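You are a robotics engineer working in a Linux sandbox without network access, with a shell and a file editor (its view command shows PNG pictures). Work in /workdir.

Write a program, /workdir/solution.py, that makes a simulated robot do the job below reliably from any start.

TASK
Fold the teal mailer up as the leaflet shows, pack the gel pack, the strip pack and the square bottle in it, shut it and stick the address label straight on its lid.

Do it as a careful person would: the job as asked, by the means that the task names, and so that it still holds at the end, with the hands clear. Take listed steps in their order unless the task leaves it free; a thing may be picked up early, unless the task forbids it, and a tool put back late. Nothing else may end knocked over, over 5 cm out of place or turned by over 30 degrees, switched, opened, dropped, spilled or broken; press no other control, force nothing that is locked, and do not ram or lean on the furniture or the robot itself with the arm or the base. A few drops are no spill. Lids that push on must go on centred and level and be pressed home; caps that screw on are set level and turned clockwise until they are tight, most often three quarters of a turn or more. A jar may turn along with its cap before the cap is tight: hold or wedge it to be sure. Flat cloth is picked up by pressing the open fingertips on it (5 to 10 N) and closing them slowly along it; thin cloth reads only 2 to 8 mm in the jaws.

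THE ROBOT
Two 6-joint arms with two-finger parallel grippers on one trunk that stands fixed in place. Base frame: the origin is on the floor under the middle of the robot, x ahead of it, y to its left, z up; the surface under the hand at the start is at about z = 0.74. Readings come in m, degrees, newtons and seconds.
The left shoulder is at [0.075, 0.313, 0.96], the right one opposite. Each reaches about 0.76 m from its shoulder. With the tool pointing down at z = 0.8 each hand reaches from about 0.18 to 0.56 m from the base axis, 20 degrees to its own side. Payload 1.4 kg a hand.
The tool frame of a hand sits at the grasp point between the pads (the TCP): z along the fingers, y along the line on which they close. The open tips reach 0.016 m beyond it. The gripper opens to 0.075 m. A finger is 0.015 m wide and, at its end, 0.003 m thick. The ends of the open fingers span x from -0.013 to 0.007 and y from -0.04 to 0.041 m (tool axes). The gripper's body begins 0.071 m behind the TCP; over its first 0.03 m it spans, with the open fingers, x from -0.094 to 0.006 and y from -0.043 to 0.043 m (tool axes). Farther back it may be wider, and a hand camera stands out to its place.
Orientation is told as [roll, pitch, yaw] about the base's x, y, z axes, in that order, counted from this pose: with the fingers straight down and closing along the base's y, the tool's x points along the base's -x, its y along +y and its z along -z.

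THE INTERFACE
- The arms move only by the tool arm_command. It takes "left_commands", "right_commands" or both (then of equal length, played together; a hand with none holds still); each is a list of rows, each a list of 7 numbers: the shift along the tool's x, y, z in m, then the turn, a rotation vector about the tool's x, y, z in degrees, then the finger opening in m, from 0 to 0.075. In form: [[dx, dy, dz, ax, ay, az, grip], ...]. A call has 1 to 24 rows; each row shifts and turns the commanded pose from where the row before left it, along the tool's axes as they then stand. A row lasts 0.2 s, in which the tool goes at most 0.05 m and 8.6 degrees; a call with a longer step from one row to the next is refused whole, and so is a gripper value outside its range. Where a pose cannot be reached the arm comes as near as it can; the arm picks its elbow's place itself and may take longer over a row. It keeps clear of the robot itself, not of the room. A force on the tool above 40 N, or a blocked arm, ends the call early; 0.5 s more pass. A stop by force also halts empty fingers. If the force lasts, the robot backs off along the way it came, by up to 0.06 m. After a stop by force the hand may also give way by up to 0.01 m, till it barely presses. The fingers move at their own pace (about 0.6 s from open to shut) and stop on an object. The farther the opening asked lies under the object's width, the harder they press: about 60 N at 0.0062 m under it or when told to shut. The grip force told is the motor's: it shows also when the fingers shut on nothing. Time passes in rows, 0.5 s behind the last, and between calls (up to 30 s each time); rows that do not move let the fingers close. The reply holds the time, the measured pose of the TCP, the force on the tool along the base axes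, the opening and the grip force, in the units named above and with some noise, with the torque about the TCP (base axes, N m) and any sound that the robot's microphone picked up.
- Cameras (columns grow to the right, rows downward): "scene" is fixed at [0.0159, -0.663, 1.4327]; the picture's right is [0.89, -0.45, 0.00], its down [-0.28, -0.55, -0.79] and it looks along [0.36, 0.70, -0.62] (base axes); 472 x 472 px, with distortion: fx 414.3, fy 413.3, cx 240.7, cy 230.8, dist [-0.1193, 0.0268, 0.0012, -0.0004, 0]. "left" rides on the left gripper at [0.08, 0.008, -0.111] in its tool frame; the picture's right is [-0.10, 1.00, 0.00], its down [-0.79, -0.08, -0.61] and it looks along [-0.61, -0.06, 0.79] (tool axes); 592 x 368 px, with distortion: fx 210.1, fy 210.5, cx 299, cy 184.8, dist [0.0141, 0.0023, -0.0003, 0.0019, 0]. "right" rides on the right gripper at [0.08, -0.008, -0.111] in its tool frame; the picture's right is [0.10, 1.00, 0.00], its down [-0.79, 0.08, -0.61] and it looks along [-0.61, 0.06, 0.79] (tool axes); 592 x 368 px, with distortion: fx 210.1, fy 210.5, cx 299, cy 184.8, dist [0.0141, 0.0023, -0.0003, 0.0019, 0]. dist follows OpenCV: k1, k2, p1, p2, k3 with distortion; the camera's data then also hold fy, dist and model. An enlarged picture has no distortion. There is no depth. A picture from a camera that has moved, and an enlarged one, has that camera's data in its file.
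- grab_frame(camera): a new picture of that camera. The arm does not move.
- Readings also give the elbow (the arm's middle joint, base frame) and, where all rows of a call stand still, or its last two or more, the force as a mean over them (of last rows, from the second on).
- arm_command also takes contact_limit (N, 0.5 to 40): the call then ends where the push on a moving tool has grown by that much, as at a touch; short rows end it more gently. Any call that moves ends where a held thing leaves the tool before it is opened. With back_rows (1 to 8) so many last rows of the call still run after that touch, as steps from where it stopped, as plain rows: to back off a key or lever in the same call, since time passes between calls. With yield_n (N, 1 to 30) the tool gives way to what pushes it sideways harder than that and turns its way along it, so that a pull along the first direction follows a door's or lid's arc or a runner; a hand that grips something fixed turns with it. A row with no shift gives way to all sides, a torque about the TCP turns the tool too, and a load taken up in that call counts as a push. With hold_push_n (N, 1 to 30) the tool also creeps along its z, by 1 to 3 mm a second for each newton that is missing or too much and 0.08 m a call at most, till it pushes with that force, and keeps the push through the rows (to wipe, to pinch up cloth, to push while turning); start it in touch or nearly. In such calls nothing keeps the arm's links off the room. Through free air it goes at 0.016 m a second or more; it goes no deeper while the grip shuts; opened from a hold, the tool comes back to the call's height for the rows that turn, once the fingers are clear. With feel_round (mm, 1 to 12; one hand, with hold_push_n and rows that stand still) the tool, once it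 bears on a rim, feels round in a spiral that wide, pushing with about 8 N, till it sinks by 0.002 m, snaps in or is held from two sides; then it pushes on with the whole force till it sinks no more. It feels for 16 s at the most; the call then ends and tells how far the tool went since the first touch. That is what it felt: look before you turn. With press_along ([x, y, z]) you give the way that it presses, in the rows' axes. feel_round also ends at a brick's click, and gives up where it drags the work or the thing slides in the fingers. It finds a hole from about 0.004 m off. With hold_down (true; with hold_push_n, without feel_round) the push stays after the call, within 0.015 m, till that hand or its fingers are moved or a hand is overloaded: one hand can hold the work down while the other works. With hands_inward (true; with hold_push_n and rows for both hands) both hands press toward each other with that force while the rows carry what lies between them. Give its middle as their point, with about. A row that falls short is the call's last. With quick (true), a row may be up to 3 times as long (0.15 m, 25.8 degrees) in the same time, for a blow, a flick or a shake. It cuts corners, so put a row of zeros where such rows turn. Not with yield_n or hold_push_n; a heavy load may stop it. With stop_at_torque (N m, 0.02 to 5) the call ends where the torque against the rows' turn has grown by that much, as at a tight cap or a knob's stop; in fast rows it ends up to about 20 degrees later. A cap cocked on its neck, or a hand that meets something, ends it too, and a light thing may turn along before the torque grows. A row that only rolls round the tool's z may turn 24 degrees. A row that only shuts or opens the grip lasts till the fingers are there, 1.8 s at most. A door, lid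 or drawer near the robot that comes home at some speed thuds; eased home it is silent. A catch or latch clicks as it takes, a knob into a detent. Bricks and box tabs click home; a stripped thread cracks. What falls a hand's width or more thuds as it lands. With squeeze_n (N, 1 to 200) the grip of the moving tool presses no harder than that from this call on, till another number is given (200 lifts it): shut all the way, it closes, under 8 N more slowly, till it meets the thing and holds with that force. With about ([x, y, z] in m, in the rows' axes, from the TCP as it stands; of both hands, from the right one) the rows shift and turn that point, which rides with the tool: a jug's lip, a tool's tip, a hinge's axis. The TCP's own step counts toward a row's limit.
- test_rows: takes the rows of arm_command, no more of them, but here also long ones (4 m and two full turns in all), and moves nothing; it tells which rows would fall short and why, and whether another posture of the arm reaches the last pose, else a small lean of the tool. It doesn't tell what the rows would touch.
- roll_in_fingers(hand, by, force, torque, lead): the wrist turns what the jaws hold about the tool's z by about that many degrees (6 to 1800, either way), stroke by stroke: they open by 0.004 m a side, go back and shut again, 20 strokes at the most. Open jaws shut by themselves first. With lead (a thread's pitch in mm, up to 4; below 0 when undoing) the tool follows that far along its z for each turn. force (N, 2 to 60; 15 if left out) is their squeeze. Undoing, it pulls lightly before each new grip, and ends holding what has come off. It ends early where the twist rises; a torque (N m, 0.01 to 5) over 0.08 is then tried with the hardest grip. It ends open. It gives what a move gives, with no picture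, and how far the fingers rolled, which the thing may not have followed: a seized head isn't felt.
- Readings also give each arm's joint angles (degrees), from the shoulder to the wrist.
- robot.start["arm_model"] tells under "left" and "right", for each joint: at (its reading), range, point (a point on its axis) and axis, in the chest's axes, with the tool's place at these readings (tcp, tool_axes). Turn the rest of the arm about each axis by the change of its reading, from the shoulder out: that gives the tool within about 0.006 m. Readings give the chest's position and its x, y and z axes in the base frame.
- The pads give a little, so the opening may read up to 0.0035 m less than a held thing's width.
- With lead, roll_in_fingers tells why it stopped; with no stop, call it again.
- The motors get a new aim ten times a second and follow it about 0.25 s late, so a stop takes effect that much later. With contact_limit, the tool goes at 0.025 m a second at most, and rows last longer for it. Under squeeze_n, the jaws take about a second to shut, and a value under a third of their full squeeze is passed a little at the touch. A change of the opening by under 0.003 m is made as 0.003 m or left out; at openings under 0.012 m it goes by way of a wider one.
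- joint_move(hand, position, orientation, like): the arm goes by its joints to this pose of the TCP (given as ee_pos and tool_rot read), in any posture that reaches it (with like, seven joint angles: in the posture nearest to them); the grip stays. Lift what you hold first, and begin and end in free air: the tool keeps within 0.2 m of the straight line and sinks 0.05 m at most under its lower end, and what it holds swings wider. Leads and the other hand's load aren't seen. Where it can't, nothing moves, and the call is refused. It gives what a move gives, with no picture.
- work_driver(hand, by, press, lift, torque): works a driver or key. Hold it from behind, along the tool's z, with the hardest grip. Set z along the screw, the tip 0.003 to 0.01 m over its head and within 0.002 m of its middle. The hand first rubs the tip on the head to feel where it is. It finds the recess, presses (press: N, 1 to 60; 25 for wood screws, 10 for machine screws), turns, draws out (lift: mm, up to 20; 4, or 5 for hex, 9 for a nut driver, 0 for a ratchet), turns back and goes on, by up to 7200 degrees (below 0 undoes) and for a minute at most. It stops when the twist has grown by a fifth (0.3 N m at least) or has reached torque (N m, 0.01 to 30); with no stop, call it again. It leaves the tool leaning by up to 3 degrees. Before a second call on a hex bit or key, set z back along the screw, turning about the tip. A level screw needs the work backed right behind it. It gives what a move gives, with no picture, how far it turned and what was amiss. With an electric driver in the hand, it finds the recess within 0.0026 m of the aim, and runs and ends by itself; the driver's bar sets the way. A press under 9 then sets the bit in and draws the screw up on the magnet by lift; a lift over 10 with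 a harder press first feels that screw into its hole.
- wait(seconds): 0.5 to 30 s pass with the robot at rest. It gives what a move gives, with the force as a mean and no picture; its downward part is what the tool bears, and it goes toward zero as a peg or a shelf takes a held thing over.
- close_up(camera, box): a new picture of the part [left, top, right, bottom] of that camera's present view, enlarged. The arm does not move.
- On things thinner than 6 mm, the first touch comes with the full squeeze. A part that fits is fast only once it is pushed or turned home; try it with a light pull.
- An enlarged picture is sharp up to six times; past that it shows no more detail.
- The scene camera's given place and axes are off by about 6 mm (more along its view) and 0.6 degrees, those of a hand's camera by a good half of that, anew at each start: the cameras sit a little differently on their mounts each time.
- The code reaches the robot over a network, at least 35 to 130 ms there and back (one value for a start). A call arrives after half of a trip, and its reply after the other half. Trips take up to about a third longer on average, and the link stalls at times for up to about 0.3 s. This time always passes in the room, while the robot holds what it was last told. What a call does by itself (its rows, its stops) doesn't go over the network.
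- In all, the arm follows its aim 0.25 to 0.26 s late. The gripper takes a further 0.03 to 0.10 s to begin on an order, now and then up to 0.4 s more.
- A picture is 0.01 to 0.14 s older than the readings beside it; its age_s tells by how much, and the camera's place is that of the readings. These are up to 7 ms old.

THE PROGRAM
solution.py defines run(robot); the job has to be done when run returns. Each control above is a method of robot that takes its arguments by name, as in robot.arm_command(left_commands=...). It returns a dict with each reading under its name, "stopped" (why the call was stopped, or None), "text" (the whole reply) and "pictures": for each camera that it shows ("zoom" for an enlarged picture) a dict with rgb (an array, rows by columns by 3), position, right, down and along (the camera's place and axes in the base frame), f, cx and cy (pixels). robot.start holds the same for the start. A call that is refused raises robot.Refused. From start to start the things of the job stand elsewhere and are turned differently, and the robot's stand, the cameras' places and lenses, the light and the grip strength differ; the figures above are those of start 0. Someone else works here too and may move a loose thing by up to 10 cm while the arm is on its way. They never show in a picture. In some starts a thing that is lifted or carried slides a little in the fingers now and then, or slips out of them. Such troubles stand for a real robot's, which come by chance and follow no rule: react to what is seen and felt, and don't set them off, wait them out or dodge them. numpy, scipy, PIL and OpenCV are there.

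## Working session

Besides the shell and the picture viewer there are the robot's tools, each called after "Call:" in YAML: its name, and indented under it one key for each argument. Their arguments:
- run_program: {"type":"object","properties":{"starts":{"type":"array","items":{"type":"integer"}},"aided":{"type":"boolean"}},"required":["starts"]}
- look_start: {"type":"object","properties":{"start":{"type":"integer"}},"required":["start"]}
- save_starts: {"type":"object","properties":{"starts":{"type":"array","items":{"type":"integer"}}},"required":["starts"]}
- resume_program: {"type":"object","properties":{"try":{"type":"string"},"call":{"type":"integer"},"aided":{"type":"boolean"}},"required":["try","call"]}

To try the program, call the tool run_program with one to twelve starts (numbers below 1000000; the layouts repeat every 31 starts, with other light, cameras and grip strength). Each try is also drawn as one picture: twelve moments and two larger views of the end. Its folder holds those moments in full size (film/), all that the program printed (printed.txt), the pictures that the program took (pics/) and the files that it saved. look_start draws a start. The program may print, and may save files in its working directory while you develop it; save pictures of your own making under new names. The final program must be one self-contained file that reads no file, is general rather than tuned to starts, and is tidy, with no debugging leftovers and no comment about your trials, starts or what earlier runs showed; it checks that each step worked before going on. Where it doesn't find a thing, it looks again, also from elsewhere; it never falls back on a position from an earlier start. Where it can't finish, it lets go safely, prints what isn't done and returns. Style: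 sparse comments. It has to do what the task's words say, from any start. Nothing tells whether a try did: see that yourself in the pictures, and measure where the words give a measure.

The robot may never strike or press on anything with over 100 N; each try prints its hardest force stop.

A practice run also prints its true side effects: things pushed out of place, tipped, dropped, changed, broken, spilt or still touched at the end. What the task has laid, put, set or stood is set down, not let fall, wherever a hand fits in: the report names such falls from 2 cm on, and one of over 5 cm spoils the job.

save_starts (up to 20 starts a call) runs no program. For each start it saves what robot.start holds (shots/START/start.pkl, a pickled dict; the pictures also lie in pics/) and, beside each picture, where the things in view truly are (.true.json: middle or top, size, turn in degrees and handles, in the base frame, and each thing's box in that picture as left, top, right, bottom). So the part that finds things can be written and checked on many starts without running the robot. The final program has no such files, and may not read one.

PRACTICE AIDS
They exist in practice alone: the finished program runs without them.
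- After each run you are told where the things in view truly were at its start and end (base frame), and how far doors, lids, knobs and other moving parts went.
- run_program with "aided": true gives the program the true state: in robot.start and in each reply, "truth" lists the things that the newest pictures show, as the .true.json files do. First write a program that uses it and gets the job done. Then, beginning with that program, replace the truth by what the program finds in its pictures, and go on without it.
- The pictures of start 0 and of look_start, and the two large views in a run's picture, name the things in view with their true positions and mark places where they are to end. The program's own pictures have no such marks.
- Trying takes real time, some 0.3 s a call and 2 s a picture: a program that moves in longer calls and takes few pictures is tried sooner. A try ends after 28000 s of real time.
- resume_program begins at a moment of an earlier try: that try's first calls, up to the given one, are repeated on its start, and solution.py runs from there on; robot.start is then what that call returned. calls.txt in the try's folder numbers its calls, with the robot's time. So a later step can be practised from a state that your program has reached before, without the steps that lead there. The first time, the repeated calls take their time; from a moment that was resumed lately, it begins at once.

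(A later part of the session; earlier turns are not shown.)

```bash
cd /workdir; cat src/a_geom.py src/b_arm.py
```

```text
"""Folds the teal mailer, packs it, shuts it and labels it. Lengths in mm, angles in degrees."""
import re

import cv2
import numpy as np
from scipy.optimize import least_squares
from scipy.spatial import ConvexHull, cKDTree
from scipy.spatial.transform import Rotation

X, Y, Z = np.eye(3)
DOWN = np.diag([-1.0, 1.0, -1.0])
TABLE = 740.0


class Failure(Exception):
    pass


# ---------------------------------------------------------------- geometry

def vec(*a):
    return np.array(a, float)


def unit(v):
    v = np.asarray(v, float)
    return v / np.maximum(np.linalg.norm(v, axis=-1, keepdims=True), 1e-12)


def sin(a):
    return np.sin(np.radians(a))


def cos(a):
    return np.cos(np.radians(a))


def bearing(v):
    return float(np.degrees(np.arctan2(v[1], v[0])))


def wrap(a, period=360.0):
    return (a + period / 2) % period - period / 2


def turn(rotvec):
    return cv2.Rodrigues(np.radians(np.asarray(rotvec, float)))[0]


def rotvec(R):
    return Rotation.from_matrix(R[:3, :3]).as_rotvec(degrees=True)


def pose(p=(0, 0, 0), R=None):
    T = np.eye(4)
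    T[:3, 3] = p
    if R is not None:
        T[:3, :3] = R[:3, :3]
    return T


def inv(T):
    return pose(-T[:3, :3].T @ T[:3, 3], T[:3, :3].T)


def apply(T, points):
    return np.asarray(points, float) @ T[:3, :3].T + T[:3, 3]


def about(point, rv):
    R = turn(rv)
    return pose(point - R @ point, R)


def flat(x, y, yaw, z=TABLE):
    return pose((x, y, z), turn(Z * yaw))


def shifted(T, d):
    return pose(T[:3, 3] + d, T)


def blend(A, B, t):
    return pose(A[:3, 3] + t * (B[:3, 3] - A[:3, 3]), A[:3, :3] @ turn(t * rotvec(inv(A) @ B)))


# ---------------------------------------------------------------- arms

WRIST = vec(-44.0, 0, -166.3)
TIP = vec(0, 0, 16.0)
UPPER, FORE, FORE_RISE, DROP = 264.0, np.hypot(245, 60), bearing((245, 60)), 74.0
LOW = vec(-140, -88, 20, -88, -88, -118)
HIGH = vec(140, 118, 175, 88, 88, 118)
STIFFNESS = vec(80, 80, 80, 10, 11, 10) * np.radians(1000)
FRICTION = vec(0.24, 0.54, 0.45, 0.31, 0.37, 0.33)
SIDE = {'left': 1, 'right': -1}


def forward(side, q):
    """Pose of the fingertips for joint angles q."""
    pitch, rise = q[1] + q[2] + q[3] - 180, 90 + FORE_RISE - q[1] - q[2]
    r = 20 + UPPER * sin(q[1]) + FORE * cos(rise) - DROP * sin(pitch)
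    z = 960 + UPPER * cos(q[1]) + FORE * sin(rise) - DROP * cos(pitch)
    R = turn(Z * q[0]) @ turn(Y * pitch) @ turn(X * q[4]) @ turn(Z * q[5]) @ DOWN
    return pose(vec(60 + r * cos(q[0]), 300 * side + r * sin(q[0]), z) + R @ (TIP - WRIST), R)


def inverse(side, T):
    """Joint angles for a fingertip pose, and the room left to the nearest limit."""
    w = apply(T, WRIST - TIP) - (60, 300 * side, 960)
    swing = bearing(w)
    R = turn(-Z * swing) @ T[:3, :3] @ DOWN
    pitch = bearing((R[2, 2], R[0, 2]))
    lean = -np.degrees(np.arcsin(np.clip(R[1, 2], -1, 1)))
    r, z = np.hypot(w[0], w[1]) - 20 + DROP * sin(pitch), w[2] + DROP * cos(pitch)
    d = np.hypot(r, z)
    up = bearing((r, z)) + np.degrees(np.arccos(min(1, (UPPER ** 2 + d * d - FORE ** 2) / (2 * UPPER * d))))
    rise = bearing((r - UPPER * cos(up), z - UPPER * sin(up)))
    q = vec(swing, 90 - up, FORE_RISE + up - rise, pitch + 90 - FORE_RISE + rise, lean, bearing((R[1, 1], R[1, 0])))
    return q, min((q - LOW).min(), (HIGH - q).min()) + min(0, UPPER + FORE - d)


def levers(side, q):
    """The torque on each joint for a unit push of the fingertips along x, y and z."""
    return np.array([forward(side, q + d)[:3, 3] - forward(side, q)[:3, 3] for d in np.eye(6) / 100]) * np.degrees(100)


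def bent(side, T, push):
    """The pose to command so that the fingertips push like this at T."""
    q = inverse(side, T)[0]
    return forward(side, q + levers(side, q) @ push / STIFFNESS)


class Aim:
    """A waypoint: the fingertips' pose, opening and push, the folds that have changed by then, and what may be touched."""

    def __init__(self, T, grip=None, push=(0, 0, 0), folds=None, touch=()):
        self.T, self.grip, self.push, self.folds, self.touch = T, grip, np.array(push, float), folds or {}, touch


class Arm:
    """One arm. Its poses are those of the point between the fingertips."""

    def __init__(self, name, reading):
        self.name, self.side = name, SIDE[name]
        self.bias, self.slack, self.strayed = np.zeros(6), np.zeros(6), False
        self.note(reading)
        self.grip = min(75.0, self.width)
        self.restart(self.read)

    def note(self, reading):
        R = Rotation.from_euler('xyz', reading[self.name + '_tool_rot'], degrees=True).as_matrix() @ DOWN
        self.read = pose(np.array(reading[self.name + '_ee_pos']) * 1000, R) @ pose(TIP)
        self.width = reading[self.name + '_grip_width'] * 1000

    def restart(self, T):
        self.sent, self.wanted, self.push = T, T, np.zeros(3)

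    def to_true(self, T, bias=None):
        q = inverse(self.side, T)[0]
        return forward(self.side, q + (self.bias if bias is None else bias)) @ inv(forward(self.side, q)) @ T

    def to_read(self, T):
        return self.to_true(T, -self.bias)

    def room(self, T):
        return inverse(self.side, self.to_read(T))[1]

    @property
    def at(self):
        return self.to_true(self.read)

    @property
    def goal(self):
        return self.to_true(self.wanted)

    @property
    def force(self):
        """The push of the fingertips, from how far the soft joints have given."""
        q = inverse(self.side, self.read)[0]
        given = inverse(self.side, self.sent)[0] - q
        A = levers(self.side, q) / (STIFFNESS * FRICTION)[:, None]
        return np.linalg.lstsq(A, given / FRICTION, rcond=None)[0]

    def stiffness(self, along):
        return 1 / (np.square(levers(self.side, inverse(self.side, self.read)[0]) @ along) / STIFFNESS).sum() / np.radians(1)

    def push_for(self, shift):
        """How much more push it takes to make up for this shift of the fingertips."""
        J = levers(self.side, inverse(self.side, self.read)[0])
        return np.linalg.solve(J.T @ (J / STIFFNESS[:, None]) * np.radians(1), shift)

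    def commands(self, stations):
        """Poses to command so that the joints, with their give and friction, pass through these stations."""
        last, out = inverse(self.side, self.read)[0], []
        for T, grip, push in stations:
            q, room = inverse(self.side, T)
            if room < -1:
                raise Failure(f'the {self.name} arm cannot reach far enough')
            self.slack, last = np.clip(self.slack + (q - last) / 0.25, -1, 1), q
            give = levers(self.side, q) @ push / STIFFNESS if push.any() else 0
            out.append((forward(self.side, np.clip(q + FRICTION * self.slack + give, LOW, HIGH)), grip))
        return out


def row(A, B, grip):
    step = pose(TIP) @ inv(A) @ B @ pose(-TIP)
    return [*map(float, step[:3, 3] / 1000), *map(float, rotvec(step)), float(np.clip(grip, 0, 75)) / 1000]


def rows_needed(A, B, speed, spin):
    step = row(A, B, 0)
    return max(np.linalg.norm(step[:3]) * 5000 / speed, np.linalg.norm(step[3:6]) * 5 / spin)


class Body:
    """Sends fingertip paths of one or both arms to the robot."""

    def __init__(self, robot):
        self.robot = robot
        self.left, self.right = Arm('left', robot.start), Arm('right', robot.start)
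        self.clicks = 0

    def note(self, reply):
        for arm in (self.left, self.right):
            arm.note(reply)
            if reply['stopped']:
                arm.restart(arm.read)
                arm.strayed = True
        self.clicks += ''.join(re.findall('heard:.*', reply['text'])).count('click')
        return reply

    def move(self, paths, speed=150, spin=32, rest=0, **options):
        """paths: arm -> list of poses or aims; the lists are played in step."""
        stations = {arm: [(arm.wanted, arm.grip, arm.push)] for arm in paths}
        for k in range(max(map(len, paths.values()))):
            legs, n = {}, 1
            for arm, path in paths.items():
                A, g, f = stations[arm][-1]
                aim = path[min(k, len(path) - 1)]
                aim = aim if isinstance(aim, Aim) else Aim(aim)
                B = arm.to_read(aim.T)
                n = max(n, rows_needed(A, B, speed, spin), np.linalg.norm(aim.push - f) / 3)
                legs[arm] = A, B, g, g if aim.grip is None else aim.grip, f, aim.push
            n = int(np.ceil(n - 1e-6))
            for arm, (A, B, g, h, f, e) in legs.items():
                stations[arm] += [(blend(A, B, t), g + (h - g) * t, f + (e - f) * t) for t in np.arange(1, n + 1) / n]
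        tracks = {arm: [(arm.sent, arm.grip)] + arm.commands(s[1:] + s[-1:] * rest) for arm, s in stations.items()}
        rows = {arm: [] for arm in paths}
        for i in range(1, len(next(iter(tracks.values())))):
            n = int(max(rows_needed(t[i - 1][0], t[i][0], 240, 42) for t in tracks.values())) + 1
            for arm, t in tracks.items():
                steps = [blend(t[i - 1][0], t[i][0], j / n) for j in range(n + 1)]
                rows[arm] += [row(A, B, t[i][1]) for A, B in zip(steps, steps[1:])]
        for arm in paths:
            arm.sent, (arm.wanted, arm.grip, arm.push) = tracks[arm][-1][0], stations[arm][-1]
        holders = {other: [Aim(other.goal, other.grip, other.push)] for other in (self.left, self.right)
                   if other not in paths and other.push.any()}
        for i in range(0, len(rows[arm]), 24):
            part = {arm.name + '_commands': r[i:i + 24] for arm, r in rows.items()}
            reply = self.note(self.robot.arm_command(**part, **options))
            if reply['stopped']:
                if holders:
                    self.move(holders)
                break
            for arm in paths:
                short = re.findall(arm.name + r' hand out of reach.*short by ([\d.]+) m', reply['text'])
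                arm.strayed |= bool(short)
                if short and float(short[0]) > 0.025:
                    arm.restart(arm.read)
                    raise Failure(f'the {arm.name} hand cannot reach far enough')
        return reply

    def jump(self, arm, T):
        """A move by the joints, which also renews the commanded pose."""
        goal = arm.to_read(T)
        angles = Rotation.from_matrix(goal[:3, :3] @ DOWN).as_euler('xyz', degrees=True)
        try:
            reply = self.robot.joint_move(hand=arm.name, position=(apply(goal, -TIP) / 1000).tolist(),
                                          orientation=angles.tolist())
        except self.robot.Refused:
            return False
        arm.restart(goal)
        arm.strayed = False
        return not self.note(reply)['stopped']
```

```bash
cd /workdir; cat src/c_model.py src/c_room.py src/d_sight.py | cut -c1-220
```

```text
# ---------------------------------------------------------------- the mailer
# Its frame: origin under the middle of the floor, x to the right, y toward the lid.

HALF = 1.5


def mirrored(half):
    return half + [(-x, y) for x, y in half[::-1]]


def die_cut():
    """name -> (parent, point on the crease, outward direction, outline) in the flat blank."""
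    ear = [(95, 56.8), (139.5, 56.8), (143.3, 61), (143.3, 93), (119, 107.3), (95, 109)]
    wing = [(87, 114.3), (92, 114.7), (100, 117.3), (110, 124.5), (120, 135), (128.5, 146.5), (135, 157),
            (135, 191.7), (87, 208.8)]
    flap = [(81.8, 216), (81.8, 246), (80, 254.5), (75.4, 260.7), (69.2, 265), (61, 267)]
    panels = {'floor': (None, (0, 0), (0, 0), mirrored([(98.3, -54), (98.3, 54)])),
              'front': ('floor', (0, -54), (0, -1), mirrored([(95, -111.3), (95, -54)])),
              'back': ('floor', (0, 54), (0, 1), mirrored([(95, 54), (95, 112)])),
              'lid': ('back', (0, 112), (0, 1), mirrored([(87, 112), (87, 216)])),
              'flap': ('lid', (0, 216), (0, 1), mirrored(flap))}
    for s in (1, -1):
        parts = {'front ear': ('front', 95, [(x, -y) for x, y in ear[::-1]]),
                 'back ear': ('back', 95, ear),
                 'wing': ('lid', 87, wing),
                 'outer': ('floor', 98.3, [(98.3, -55), (156.3, -55), (156.3, 55), (98.3, 55)]),
                 'top': (('outer', s), 156.3, [(156.3, -51), (163, -50.7), (163, 50.7), (156.3, 51)]),
                 'inner': (('top', s), 163, [(163, -50.7), (218.1, -48.4), (218.1, 48.4), (163, 50.7)])}
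        for name, (parent, at, outline) in parts.items():
            panels[name, s] = parent, (s * at, 0), (s, 0), [(s * x, y) for x, y in outline[::s]]
    return {name: (parent, vec(*at, HALF), vec(*out, 0), np.array([(*p, HALF) for p in outline]))
            for name, (parent, at, out, outline) in panels.items()}


PANELS = die_cut()
NAMES = list(PANELS)
CREASES = NAMES[1:]


def frames(angles):
    """Where the folds take each panel, in the mailer's frame."""
    out = {'floor': np.eye(4)}
    for name in CREASES:
        parent, at, outward, _ = PANELS[name]
        out[name] = out[parent] @ about(at, vec(outward[1], -outward[0], 0) * angles.get(name, 0))
    return out


def cut_edges(step=4.0):
    """Points along the cut edges: panel index, place and outward direction."""
    found = []
    for k, (name, (_, _, _, outline)) in enumerate(PANELS.items()):
        for a, b in zip(outline, np.roll(outline, -1, 0)):
            n, d = int(np.linalg.norm(b - a) / step), unit(b - a)
            out = vec(d[1], -d[0], 0)
            for t in (np.arange(n) + 0.5) / max(n, 1):
                p = a + t * (b - a)
                joined = any(cv2.pointPolygonTest(o[3][:, :2].astype('f4'), tuple((p + out / 2)[:2]), False) >= 0
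                             for o in PANELS.values())
                notch, tab = name == 'front' and abs(p[0]) < 12, abs(p[0]) > 218 and 16 < abs(p[1]) < 40
                if not (joined or notch or tab):
                    found.append((k, p, out))
    for s in (1, -1):
        for t in (1, -1):
            for y in (21, 26, 31, 36):
                found += [(0, vec(s * 88.8, t * y, HALF), s * X), (0, vec(s * 93.6, t * y, HALF), -s * X)]
            found += [(0, vec(s * 91.2, t * 16.8, HALF), t * Y), (0, vec(s * 91.2, t * 39.6, HALF), -t * Y)]
    for a in (30, 60, 90, 120, 150):
        found.append((1, vec(10.4 * cos(a), 10.4 * sin(a) - 111.3, HALF), -vec(cos(a), sin(a), 0)))
    return [np.array(column) for column in zip(*found)]


EDGE_PANEL, EDGE_AT, EDGE_OUT = cut_edges()


def panel_points(outline, step=6.0):
    rim = [a + t * (b - a) for a, b in zip(outline, np.roll(outline, -1, 0))
           for t in np.arange(0, 1, step / np.linalg.norm(b - a))]
    low, high = outline.min(0), outline.max(0)
    inside = [(x, y, HALF) for x in np.arange(low[0] + 4, high[0], 9) for y in np.arange(low[1] + 4, high[1], 9)
              if cv2.pointPolygonTest(outline[:, :2].astype('f4'), (x, y), False) > 0]
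    return np.array(rim + inside)


POINTS = {name: panel_points(panel[3]) for name, panel in PANELS.items()}


# ---------------------------------------------------------------- room for the hands

NOTHING = np.zeros((0, 3))


def block(xs, ys, zs):
    return np.array([(x, y, z) for x in xs for y in ys for z in zs], float)


def solid(T, size, step=10.0):
    """Points that fill a cuboid."""
    return apply(T, block(*(np.linspace(-s / 2, s / 2, int(s / step) + 2) for s in size)))


CASING = [block((-94, 6), (-48, 48), (-117, -80)), block((-76, -12), (-32, 32), (-215, -117)),
          block((66, 100), (-22, 22), (-150, -115)), block((-20, 70), (-8, 8), (-140, -120))]
FINGER_CUTS = [block((x, 6), (0, t), (z,)) for z, x, t in ((0, -6, 3), (-22, -24, 8), (-45, -48, 18), (-62, -92, 27),
                                                           (-80, -94, 28))]
FINGER = [np.vstack(pair) for pair in zip(FINGER_CUTS, FINGER_CUTS[1:])]
CASING_FACES, FINGER_FACES = ([np.unique(ConvexHull(part).equations.round(6), axis=0) for part in parts]
                              for parts in (CASING, FINGER))
CASING_POINTS = np.unique(np.vstack([(p[:, None] + p).reshape(-1, 3) / 2 for p in CASING]), axis=0)
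BULK, BULK_RADII = np.array([(87, -8, -136), (-44, -6, -195), (-37, -2, -59)]), vec(31, 52, 88)


def fingers(width):
    return [(part + Y * width / 2) * (1, s, 1) for s in (1, -1) for part in FINGER]


def hand_points(T, width):
    return apply(T, np.vstack([CASING_POINTS] + fingers(width)))


def outside(faces, p):
    return min((p @ H[:, :3].T + H[:, 3]).max(1).min() for H in faces) if len(p) else 50.0


def hand_gaps(T, width, points):
    """How far the nearest of the points lies from the gripper's casing and from its fingers."""
    p = apply(inv(T), points)
    p = p[(abs(p - (0, 0, -105)) < (130, 90, 140)).all(1)]
    near = p[(p[:, 2] > -100) & (p[:, 0] < 30)]
    return (outside(CASING_FACES, p[p[:, 2] < -50]),
            outside(FINGER_FACES, np.c_[near[:, 0], abs(near[:, 1]) - width / 2, near[:, 2]]))


def link_points(side, T):
    """Points along the middle of the wrist's motor, the wrist and the forearm."""
    q = inverse(side, T)[0]
    out, wrist = vec(cos(q[0]), sin(q[0]), 0), apply(T, WRIST - TIP)
    pitch = q[1] + q[2] + q[3] - 180
    knuckle = wrist + DROP * (out * sin(pitch) + Z * cos(pitch))
    elbow = vec(60, 300 * side, 960) + out * (20 + UPPER * sin(q[1])) + Z * UPPER * cos(q[1])
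    motor = wrist + 65 * (out * cos(pitch) - Z * sin(pitch))
    return np.vstack([np.linspace(motor, wrist, 3), (wrist + knuckle) / 2, np.linspace(knuckle, elbow, 8)])


class Posture:
    """An arm as an obstacle."""

    def __init__(self, side, T, width):
        self.T, self.width, self.points, self.links = T, width, hand_points(T, width), link_points(side, T)

    def gap(self, other):
        gaps = [np.linalg.norm(self.links[:, None] - other.links, axis=2).min() - 100]
        for a, b in ((self, other), (other, self)):
            gaps += [*hand_gaps(a.T, a.width, b.points), np.linalg.norm(a.points[:, None] - b.links, axis=2).min() - 52]
        return min(gaps)

    def link_gap(self, points):
        return np.linalg.norm(self.links[:7, None] - points[::3], axis=2).min(initial=90) - 40

    def table_gap(self):
        z = self.points[:, 2] - TABLE
        upper = apply(inv(self.T), self.points)[:, 2] < -30
        return min(z[upper].min(), self.links[:, 2].min() - TABLE - 45)

    def trunk_gap(self):
        x, y, z = apply(self.T, BULK).T
        gaps = [np.linalg.norm(np.maximum(v, 0), axis=0) + np.minimum(v.max(0), 0)
                for v in (np.array([x - 150, z - 845]), np.array([x - 100, abs(abs(y) - 300) - 40, z - 962]))]
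        return (np.minimum(*gaps) - BULK_RADII).min()


def search(misses, usual, spread, tries=24):
    """The values within the spread that miss least, with a slight liking for the usual ones."""
    usual, spread = np.array(usual, float), np.array(spread, float)

    def residuals(u):
        return np.r_[misses(usual + u * spread), 0.25 * u]

    def cost(u):
        return np.square(residuals(u)).sum()

    best = np.zeros(len(usual))
    if cost(best) > 0.02:
        best = least_squares(residuals, best, jac=lambda u: slopes(residuals, u), bounds=(-1, 1), max_nfev=10,
                             ftol=0.02).x
    if cost(best) > 1:
        guess = min(np.random.default_rng(0).uniform(-0.8, 0.8, (tries, len(usual))), key=cost)
        best = min(best, least_squares(residuals, guess, jac=lambda u: slopes(residuals, u), bounds=(-1, 1),
                                       max_nfev=10, ftol=0.02).x, key=cost)
    return usual + best * spread


def slopes(function, x, step=0.03):
    here = function(x)
    return np.array([function(x + d) - here for d in np.eye(len(x)) * step]).T / step


# ---------------------------------------------------------------- seeing

def given_pose(picture):
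    u, _, v = np.linalg.svd(np.array([picture['right'], picture['down'], picture['along']]).T)
    return pose(np.array(picture['position']) * 1000, u @ v)


def sample(image, uv):
    uv = np.clip(uv, -50, 5000).astype('f4')
    grid = uv if uv.ndim == 3 else uv[None]
    out = cv2.remap(image, grid[..., 0], grid[..., 1], cv2.INTER_LINEAR, borderMode=cv2.BORDER_REPLICATE)
    return out if uv.ndim == 3 else out[0]


class Shot:
    def __init__(self, camera, picture, body):
        self.camera, self.picture = camera, picture
        self.rgb = np.asarray(picture['rgb'], 'f4')
        r, g, b = cv2.split(self.rgb)
        self.teal = g - r - np.maximum(0, b - g)
        self.light = (r + g + b) / 3
        self.card = (cv2.blur(self.teal, (3, 3)) > 0.2 * cv2.blur(g, (3, 3)) + 3).astype('f4')
        self.vote = self.card - ((r > 1.1 * b) & (self.light > 80))
        self.given = given_pose(picture)
        self.hands = {arm.name: (arm.read, arm.width) for arm in (body.left, body.right)}
        self.T = self.given

    def project(self, points, T=None):
        c = self.picture
        d = apply(inv(self.T if T is None else T), points)
        z = np.maximum(d[..., 2], 1)
        x, y = d[..., 0] / z, d[..., 1] / z
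        k1, k2, p1, p2, _ = c.get('dist', [0] * 5)
        r2 = np.minimum(x * x + y * y, 3.5)
        g = 1 + k1 * r2 + k2 * r2 * r2
        return np.stack([c['f'] * (x * g + 2 * p1 * x * y + p2 * (r2 + 2 * np.minimum(x * x, 4))) + c['cx'],
                         c.get('fy', c['f']) * (y * g + p1 * (r2 + 2 * np.minimum(y * y, 4)) + 2 * p2 * x * y)
                         + c['cy']], -1)

    def rays(self, uv):
        c = self.picture
        K = np.array([[c['f'], 0, c['cx']], [0, c.get('fy', c['f']), c['cy']], [0, 0, 1]])
        xy = cv2.undistortPoints(np.asarray(uv, float).reshape(-1, 1, 2), K, np.array(c.get('dist', [0.0] * 5)))[:, 0]
        return np.c_[xy, np.ones(len(xy))] @ self.T[:3, :3].T

    def on_level(self, uv, z):
        d = self.rays(uv)
        return self.T[:3, 3] + d * ((z - self.T[2, 3]) / d[:, 2:])

    def overlap(self, place, folds):
        """How well the mailer, placed and folded like this, would cover the teal in the picture and not the table."""
        mask = np.zeros(self.teal.shape, 'u1')
        for name, T in frames(folds).items():
            corners = apply(place @ T, PANELS[name][3])
            if apply(inv(self.T), corners)[:, 2].min() > 20:
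                cv2.fillConvexPoly(mask, np.round(self.project(corners)).astype('i4'), 1)
        return (self.vote * mask).sum() / max(self.card.sum(), 0.05 * mask.size)

    def within(self, uv, border=4):
        h, w = self.teal.shape
        return (uv[..., 0] > border) & (uv[..., 0] < w - border) & (uv[..., 1] > border) & (uv[..., 1] < h - border)


def through_card(eye, points, placed, own):
    """Which points are hidden from the eye by another panel."""
    hidden = np.zeros(len(points), bool)
    for k, name in enumerate(NAMES):
        back = inv(placed[k])
        e, p = apply(back, eye), apply(back, points)
        t = (HALF - e[2]) / (p[:, 2] - e[2] + 1e-9)
        hit = e[:2] + t[:, None] * (p - e)[:, :2]
        corners = PANELS[name][3][:, :2]
        along = unit(np.roll(corners, -1, 0) - corners)
        normal = np.c_[along[:, 1], -along[:, 0]]
        inside = (hit @ normal.T - (corners * normal).sum(1)).max(1) < 2
        hidden |= inside & (t > 0) & (t < 1) & (own != k)
    return hidden


class Sight:
    """Keeps one estimate of the joint offsets, the camera mounts, the mailer's place and its folds."""
    BIAS = {'left': slice(0, 6), 'right': slice(6, 12)}
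    MOUNT = {'left': slice(12, 18), 'right': slice(18, 24), 'scene': slice(24, 30)}
    PLACE, FOLDS, SIZE = slice(30, 36), slice(36, 52), 52
    PLAY = vec(0.17, 0.1, 0.15, 0.2, 0.12, 0.25)

    def __init__(self, robot, body):
        self.robot, self.body = robot, body
        self.x = np.zeros(self.SIZE)
        spread = [1, 1, 1, 2, 2, 2.5] * 2 + [3, 3, 3, 0.4, 0.4, 0.4] * 2 + [7, 7, 12, 0.7, 0.7, 0.7] + [0.01] * 22
        self.P = np.diag(np.square(spread))
        self.mount = {name: inv(getattr(body, name).read) @ given_pose(robot.start['pictures'][name]) for name in SIDE}

    def place_of(self, x):
        px, py, yaw, lift, *tilt = x[self.PLACE]
        return flat(px, py, yaw, TABLE + lift) @ pose(R=turn((*tilt, 0)))

    @property
    def place(self):
        return self.place_of(self.x)

    @property
    def folds(self):
        return dict(zip(CREASES, self.x[self.FOLDS]))

    def reset(self, i, value, spread):
        self.P[i, :] = self.P[:, i] = 0
        self.x[i], self.P[i, i] = value, spread ** 2

    def expect(self, name, angle, spread):
        self.reset(self.FOLDS.start + CREASES.index(name), angle, spread)

    def expect_place(self, T, spread):
        for k, (value, scale) in enumerate(((T[0, 3], 1), (T[1, 3], 1), (bearing(T[:, 0]), 0.5))):
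            self.reset(self.PLACE.start + k, value, spread * scale)

    def camera_of(self, shot, x, play=0):
        m = x[self.MOUNT[shot.camera]]
        fix = pose(m[:3], turn(m[3:]))
        if shot.camera == 'scene':
            return shot.given @ fix
        hand = getattr(self.body, shot.camera).to_true(shot.hands[shot.camera][0], x[self.BIAS[shot.camera]] + play)
        return hand @ self.mount[shot.camera] @ fix

    def shoot(self, camera, box=None):
        if box is None:
            picture = self.robot.grab_frame(camera=camera)['pictures'][camera]
        else:
            picture = self.robot.close_up(camera=camera, box=[int(v) for v in box])['pictures']['zoom']
        shot = Shot(camera, picture, self.body)
        shot.T = self.camera_of(shot, self.x)
        return shot

    def zoom(self, camera, points, margin=8):
        """An enlarged picture around these points."""
        whole = Shot(camera, self.robot.start['pictures'][camera], self.body)
        uv = whole.project(points, self.camera_of(whole, self.x))
        size = np.array(whole.teal.shape[::-1])
        low, high = np.clip(uv.min(0) - margin, 0, size), np.clip(uv.max(0) + margin, 0, size)
        span = size * max(((high - low) / size).max(), 0.17)
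        if span[0] > 0.85 * size[0]:
            return self.shoot(camera)
        corner = np.clip((low + high - span) / 2, 0, size - span)
        return self.shoot(camera, [*corner, *(corner + span)])

    def hand_mask(self, shot, grow=5):
        mask = np.zeros(shot.teal.shape, 'u1')
        for name, (read, width) in shot.hands.items():
            T = getattr(self.body, name).to_true(read)
            for k, part in enumerate(CASING + fingers(width)):
                points = apply(T, part)
                if (name != shot.camera or k not in (1, 2, 3)) and apply(inv(shot.T), points)[:, 2].min() > 5:
                    cv2.fillConvexPoly(mask, cv2.convexHull(np.clip(shot.project(points), -3e3, 3e3).astype('i4')), 1)
        return cv2.dilate(mask, np.ones((grow, grow), 'u1')).astype('f4')

    def keep(self, x, P):
        self.x, self.P = x[:self.SIZE].copy(), P[:self.SIZE, :self.SIZE].copy()
        for name in SIDE:
            getattr(self.body, name).bias = self.x[self.BIAS[name]].copy()

    def see_fingertips(self, arm):
        """Finds how the camera sits on its mount from the tips of the open fingers."""
        tips = np.array([(4.5, s * (arm.width / 2 + 1), 0) for s in (1, -1)])
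        shot = self.zoom(arm.name, apply(arm.at, tips), 30)
        level = np.percentile(shot.rgb[..., 1], 70)
        dark = cv2.morphologyEx((cv2.blur(shot.rgb[..., 1], (3, 3)) < 0.6 * level).astype('u1'), cv2.MORPH_OPEN,
                                np.ones((5, 5), 'u1'))
        _, blobs = cv2.connectedComponents(dark)
        seen = []
        for tip in tips:
            end, root = shot.project(apply(arm.at, [tip, tip + (-4, np.sign(tip[1]) * 3, -28)]))
            u, v = np.clip(root, 0, np.array(dark.shape[::-1]) - 1).astype(int)
            pixels = np.argwhere(blobs == blobs[v, u])[:, ::-1]
            reach = pixels @ unit(end - root)
            seen.append(pixels[reach > reach.max() - 3].mean(0) + 2 * unit(end - root))
            if not dark[v, u] or np.linalg.norm(seen[-1] - end) > 0.085 * shot.picture['f']:
                return False

        def miss(x):
            return (shot.project(apply(arm.to_true(arm.read, x[self.BIAS[arm.name]]), tips),
                                 self.camera_of(shot, x)) - seen).ravel() / 1.5

        J = np.array([(miss(self.x + d) - miss(self.x)) * 100 for d in np.eye(self.SIZE) / 100]).T
        S = np.linalg.inv(J @ self.P @ J.T + np.eye(4))
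        if miss(self.x) @ S @ miss(self.x) > 25:
            return False
        gain = self.P @ J.T @ S
        self.keep(self.x - gain @ miss(self.x), self.P - gain @ J @ self.P)
        return True

    def find_blank(self, shots):
        """Searches the whole table for the flat blank; returns the share of it that was seen."""
        cell = 5.0
        gx, gy = np.meshgrid(np.arange(-150, 1100, cell), np.arange(-750, 750, cell), indexing='ij')
        votes, count = np.zeros(gx.shape, 'f4'), np.zeros(gx.shape, 'f4')
        for shot in shots:
            uv = shot.project(np.dstack([gx, gy, 0 * gx + TABLE]))
            vote = sample(shot.vote, uv) * shot.within(uv)
            votes, count = votes + vote, count + abs(vote)
        votes /= np.maximum(count, 1)
        best = 0, None
        for yaw in range(0, 360, 3):
            stencil = np.zeros((113, 113), 'f4')
            for panel in PANELS.values():
                corners = (panel[3] @ turn(Z * yaw).T)[:, 1::-1] / cell + 56
                cv2.fillConvexPoly(stencil, np.round(corners).astype('i4'), 1)
            _, score, _, (j, i) = cv2.minMaxLoc(cv2.matchTemplate(votes, stencil / stencil.sum(), cv2.TM_CCORR))
            if score > best[0]:
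                best = score, flat(gx[i + 56, 0], gy[0, j + 56], yaw)
        if best[1] is not None:
            self.expect_place(best[1], 20)
        return best[0]

    def panels_of(self, x):
        place = self.place_of(x)
        return np.array([place @ T for T in frames(dict(zip(CREASES, x[self.FOLDS]))).values()])

    def match_edges(self, shot, placed, reach):
        """Pairs visible points of the cut edges with edges in the picture."""
        eye = shot.T[:3, 3]
        T = placed[EDGE_PANEL]
        world = np.einsum('nij,nj->ni', T[:, :3, :3], EDGE_AT) + T[:, :3, 3]
        face = np.sign(((eye - world) * T[:, :3, 2]).sum(1))[:, None] * HALF
        local, world = EDGE_AT + face * Z, world + face * T[:, :3, 2]
        out = np.einsum('nij,nj->ni', T[:, :3, :3], EDGE_OUT)
        uv = shot.project(world)
        along = shot.project(world + np.cross(T[:, :3, 2], out)) - uv
        n = unit(np.c_[along[:, 1], -along[:, 0]])
        n *= np.sign(((shot.project(world + out) - uv) * n).sum(1))[:, None]
        ok = shot.within(uv) & ~through_card(eye, world, placed, EDGE_PANEL) & (sample(shot.masked, uv) < 0.5)
        steps = np.arange(-reach, reach + 0.1, 0.5)
        line, d = uv[:, None] + n[:, None] * steps[:, None], n[:, None]
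        drop = sample(shot.teal, line - d) - sample(shot.teal, line + d)
        fair = (sample(shot.card, line - 2.5 * d) > 0.5) & (sample(shot.card, line + 2.5 * d) < 0.5) \
            & (sample(shot.masked, line + 2 * d) < 0.5) & shot.within(line)
        k = (drop * fair * (1 - 0.4 * abs(steps) / reach)).argmax(1)
        peak = (drop * fair)[np.arange(len(k)), k]
        w = np.maximum(drop - peak[:, None] / 2, 0) * (abs(steps - steps[k][:, None]) < 2)
        found = uv + n * ((w * steps).sum(1) / (w.sum(1) + 1e-9))[:, None]
        shown = ok.sum()
        ok &= peak > 8
        return EDGE_PANEL[ok], local[ok], found[ok], n[ok], shown

    def fit(self, shots, reaches=(10, 7, 5, 3, 3)):
        """Fits the estimate to the pictures; returns the share of the visible outline that agrees."""
        size = self.SIZE + 6 * len(shots)
        x = prior = np.r_[self.x, np.zeros(size - self.SIZE)]
        weight = np.diag(np.r_[np.zeros(self.SIZE), np.tile(self.PLAY, len(shots)) ** -2.0])
        weight[:self.SIZE, :self.SIZE] = np.linalg.inv(self.P)

        def cameras(x):
            return [self.camera_of(shot, x, play) for shot, play in zip(shots, x[self.SIZE:].reshape(-1, 6))]

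        def misses(eyes, placed):
            out = []
            for shot, eye, (k, local, found, n, _) in zip(shots, eyes, pairs):
                world = np.einsum('nij,nj->ni', placed[k, :3, :3], local) + placed[k, :3, 3]
                out.append(((shot.project(world, eye) - found) * n).sum(1))
            return np.concatenate(out)

        for shot, eye in zip(shots, cameras(x)):
            shot.T = eye
            shot.masked = self.hand_mask(shot)
        for reach in reaches:
            eyes, placed = cameras(x), self.panels_of(x)
            for shot, eye in zip(shots, eyes):
                shot.T = eye
            pairs = [self.match_edges(shot, placed, reach) for shot in shots]
            r = misses(eyes, placed)
            J = np.array([(misses(eyes, self.panels_of(x + d)) if self.PLACE.start <= i < self.SIZE else
                           misses(cameras(x + d), placed)) - r for i, d in enumerate(np.eye(size) / 100)]).T * 100
            step = np.zeros(size)
            for scale in (reach, reach / 2, reach / 4, reach / 5):
                w = 1 / (1 + ((r + J @ step) / scale) ** 2) / (0.6 * reach) ** 2
                H = weight + J.T @ (J * w[:, None])
                step = -np.linalg.solve(H, weight @ (x - prior) + J.T @ (w * r))
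            x = x + step
        for shot, eye in zip(shots, cameras(x)):
            shot.T = eye
        share = (abs(r + J @ step) < 1.5).sum() / max(40, sum(pair[4] for pair in pairs))
        if share > 0.4:
            self.keep(x, np.linalg.inv(H))
        return share
```

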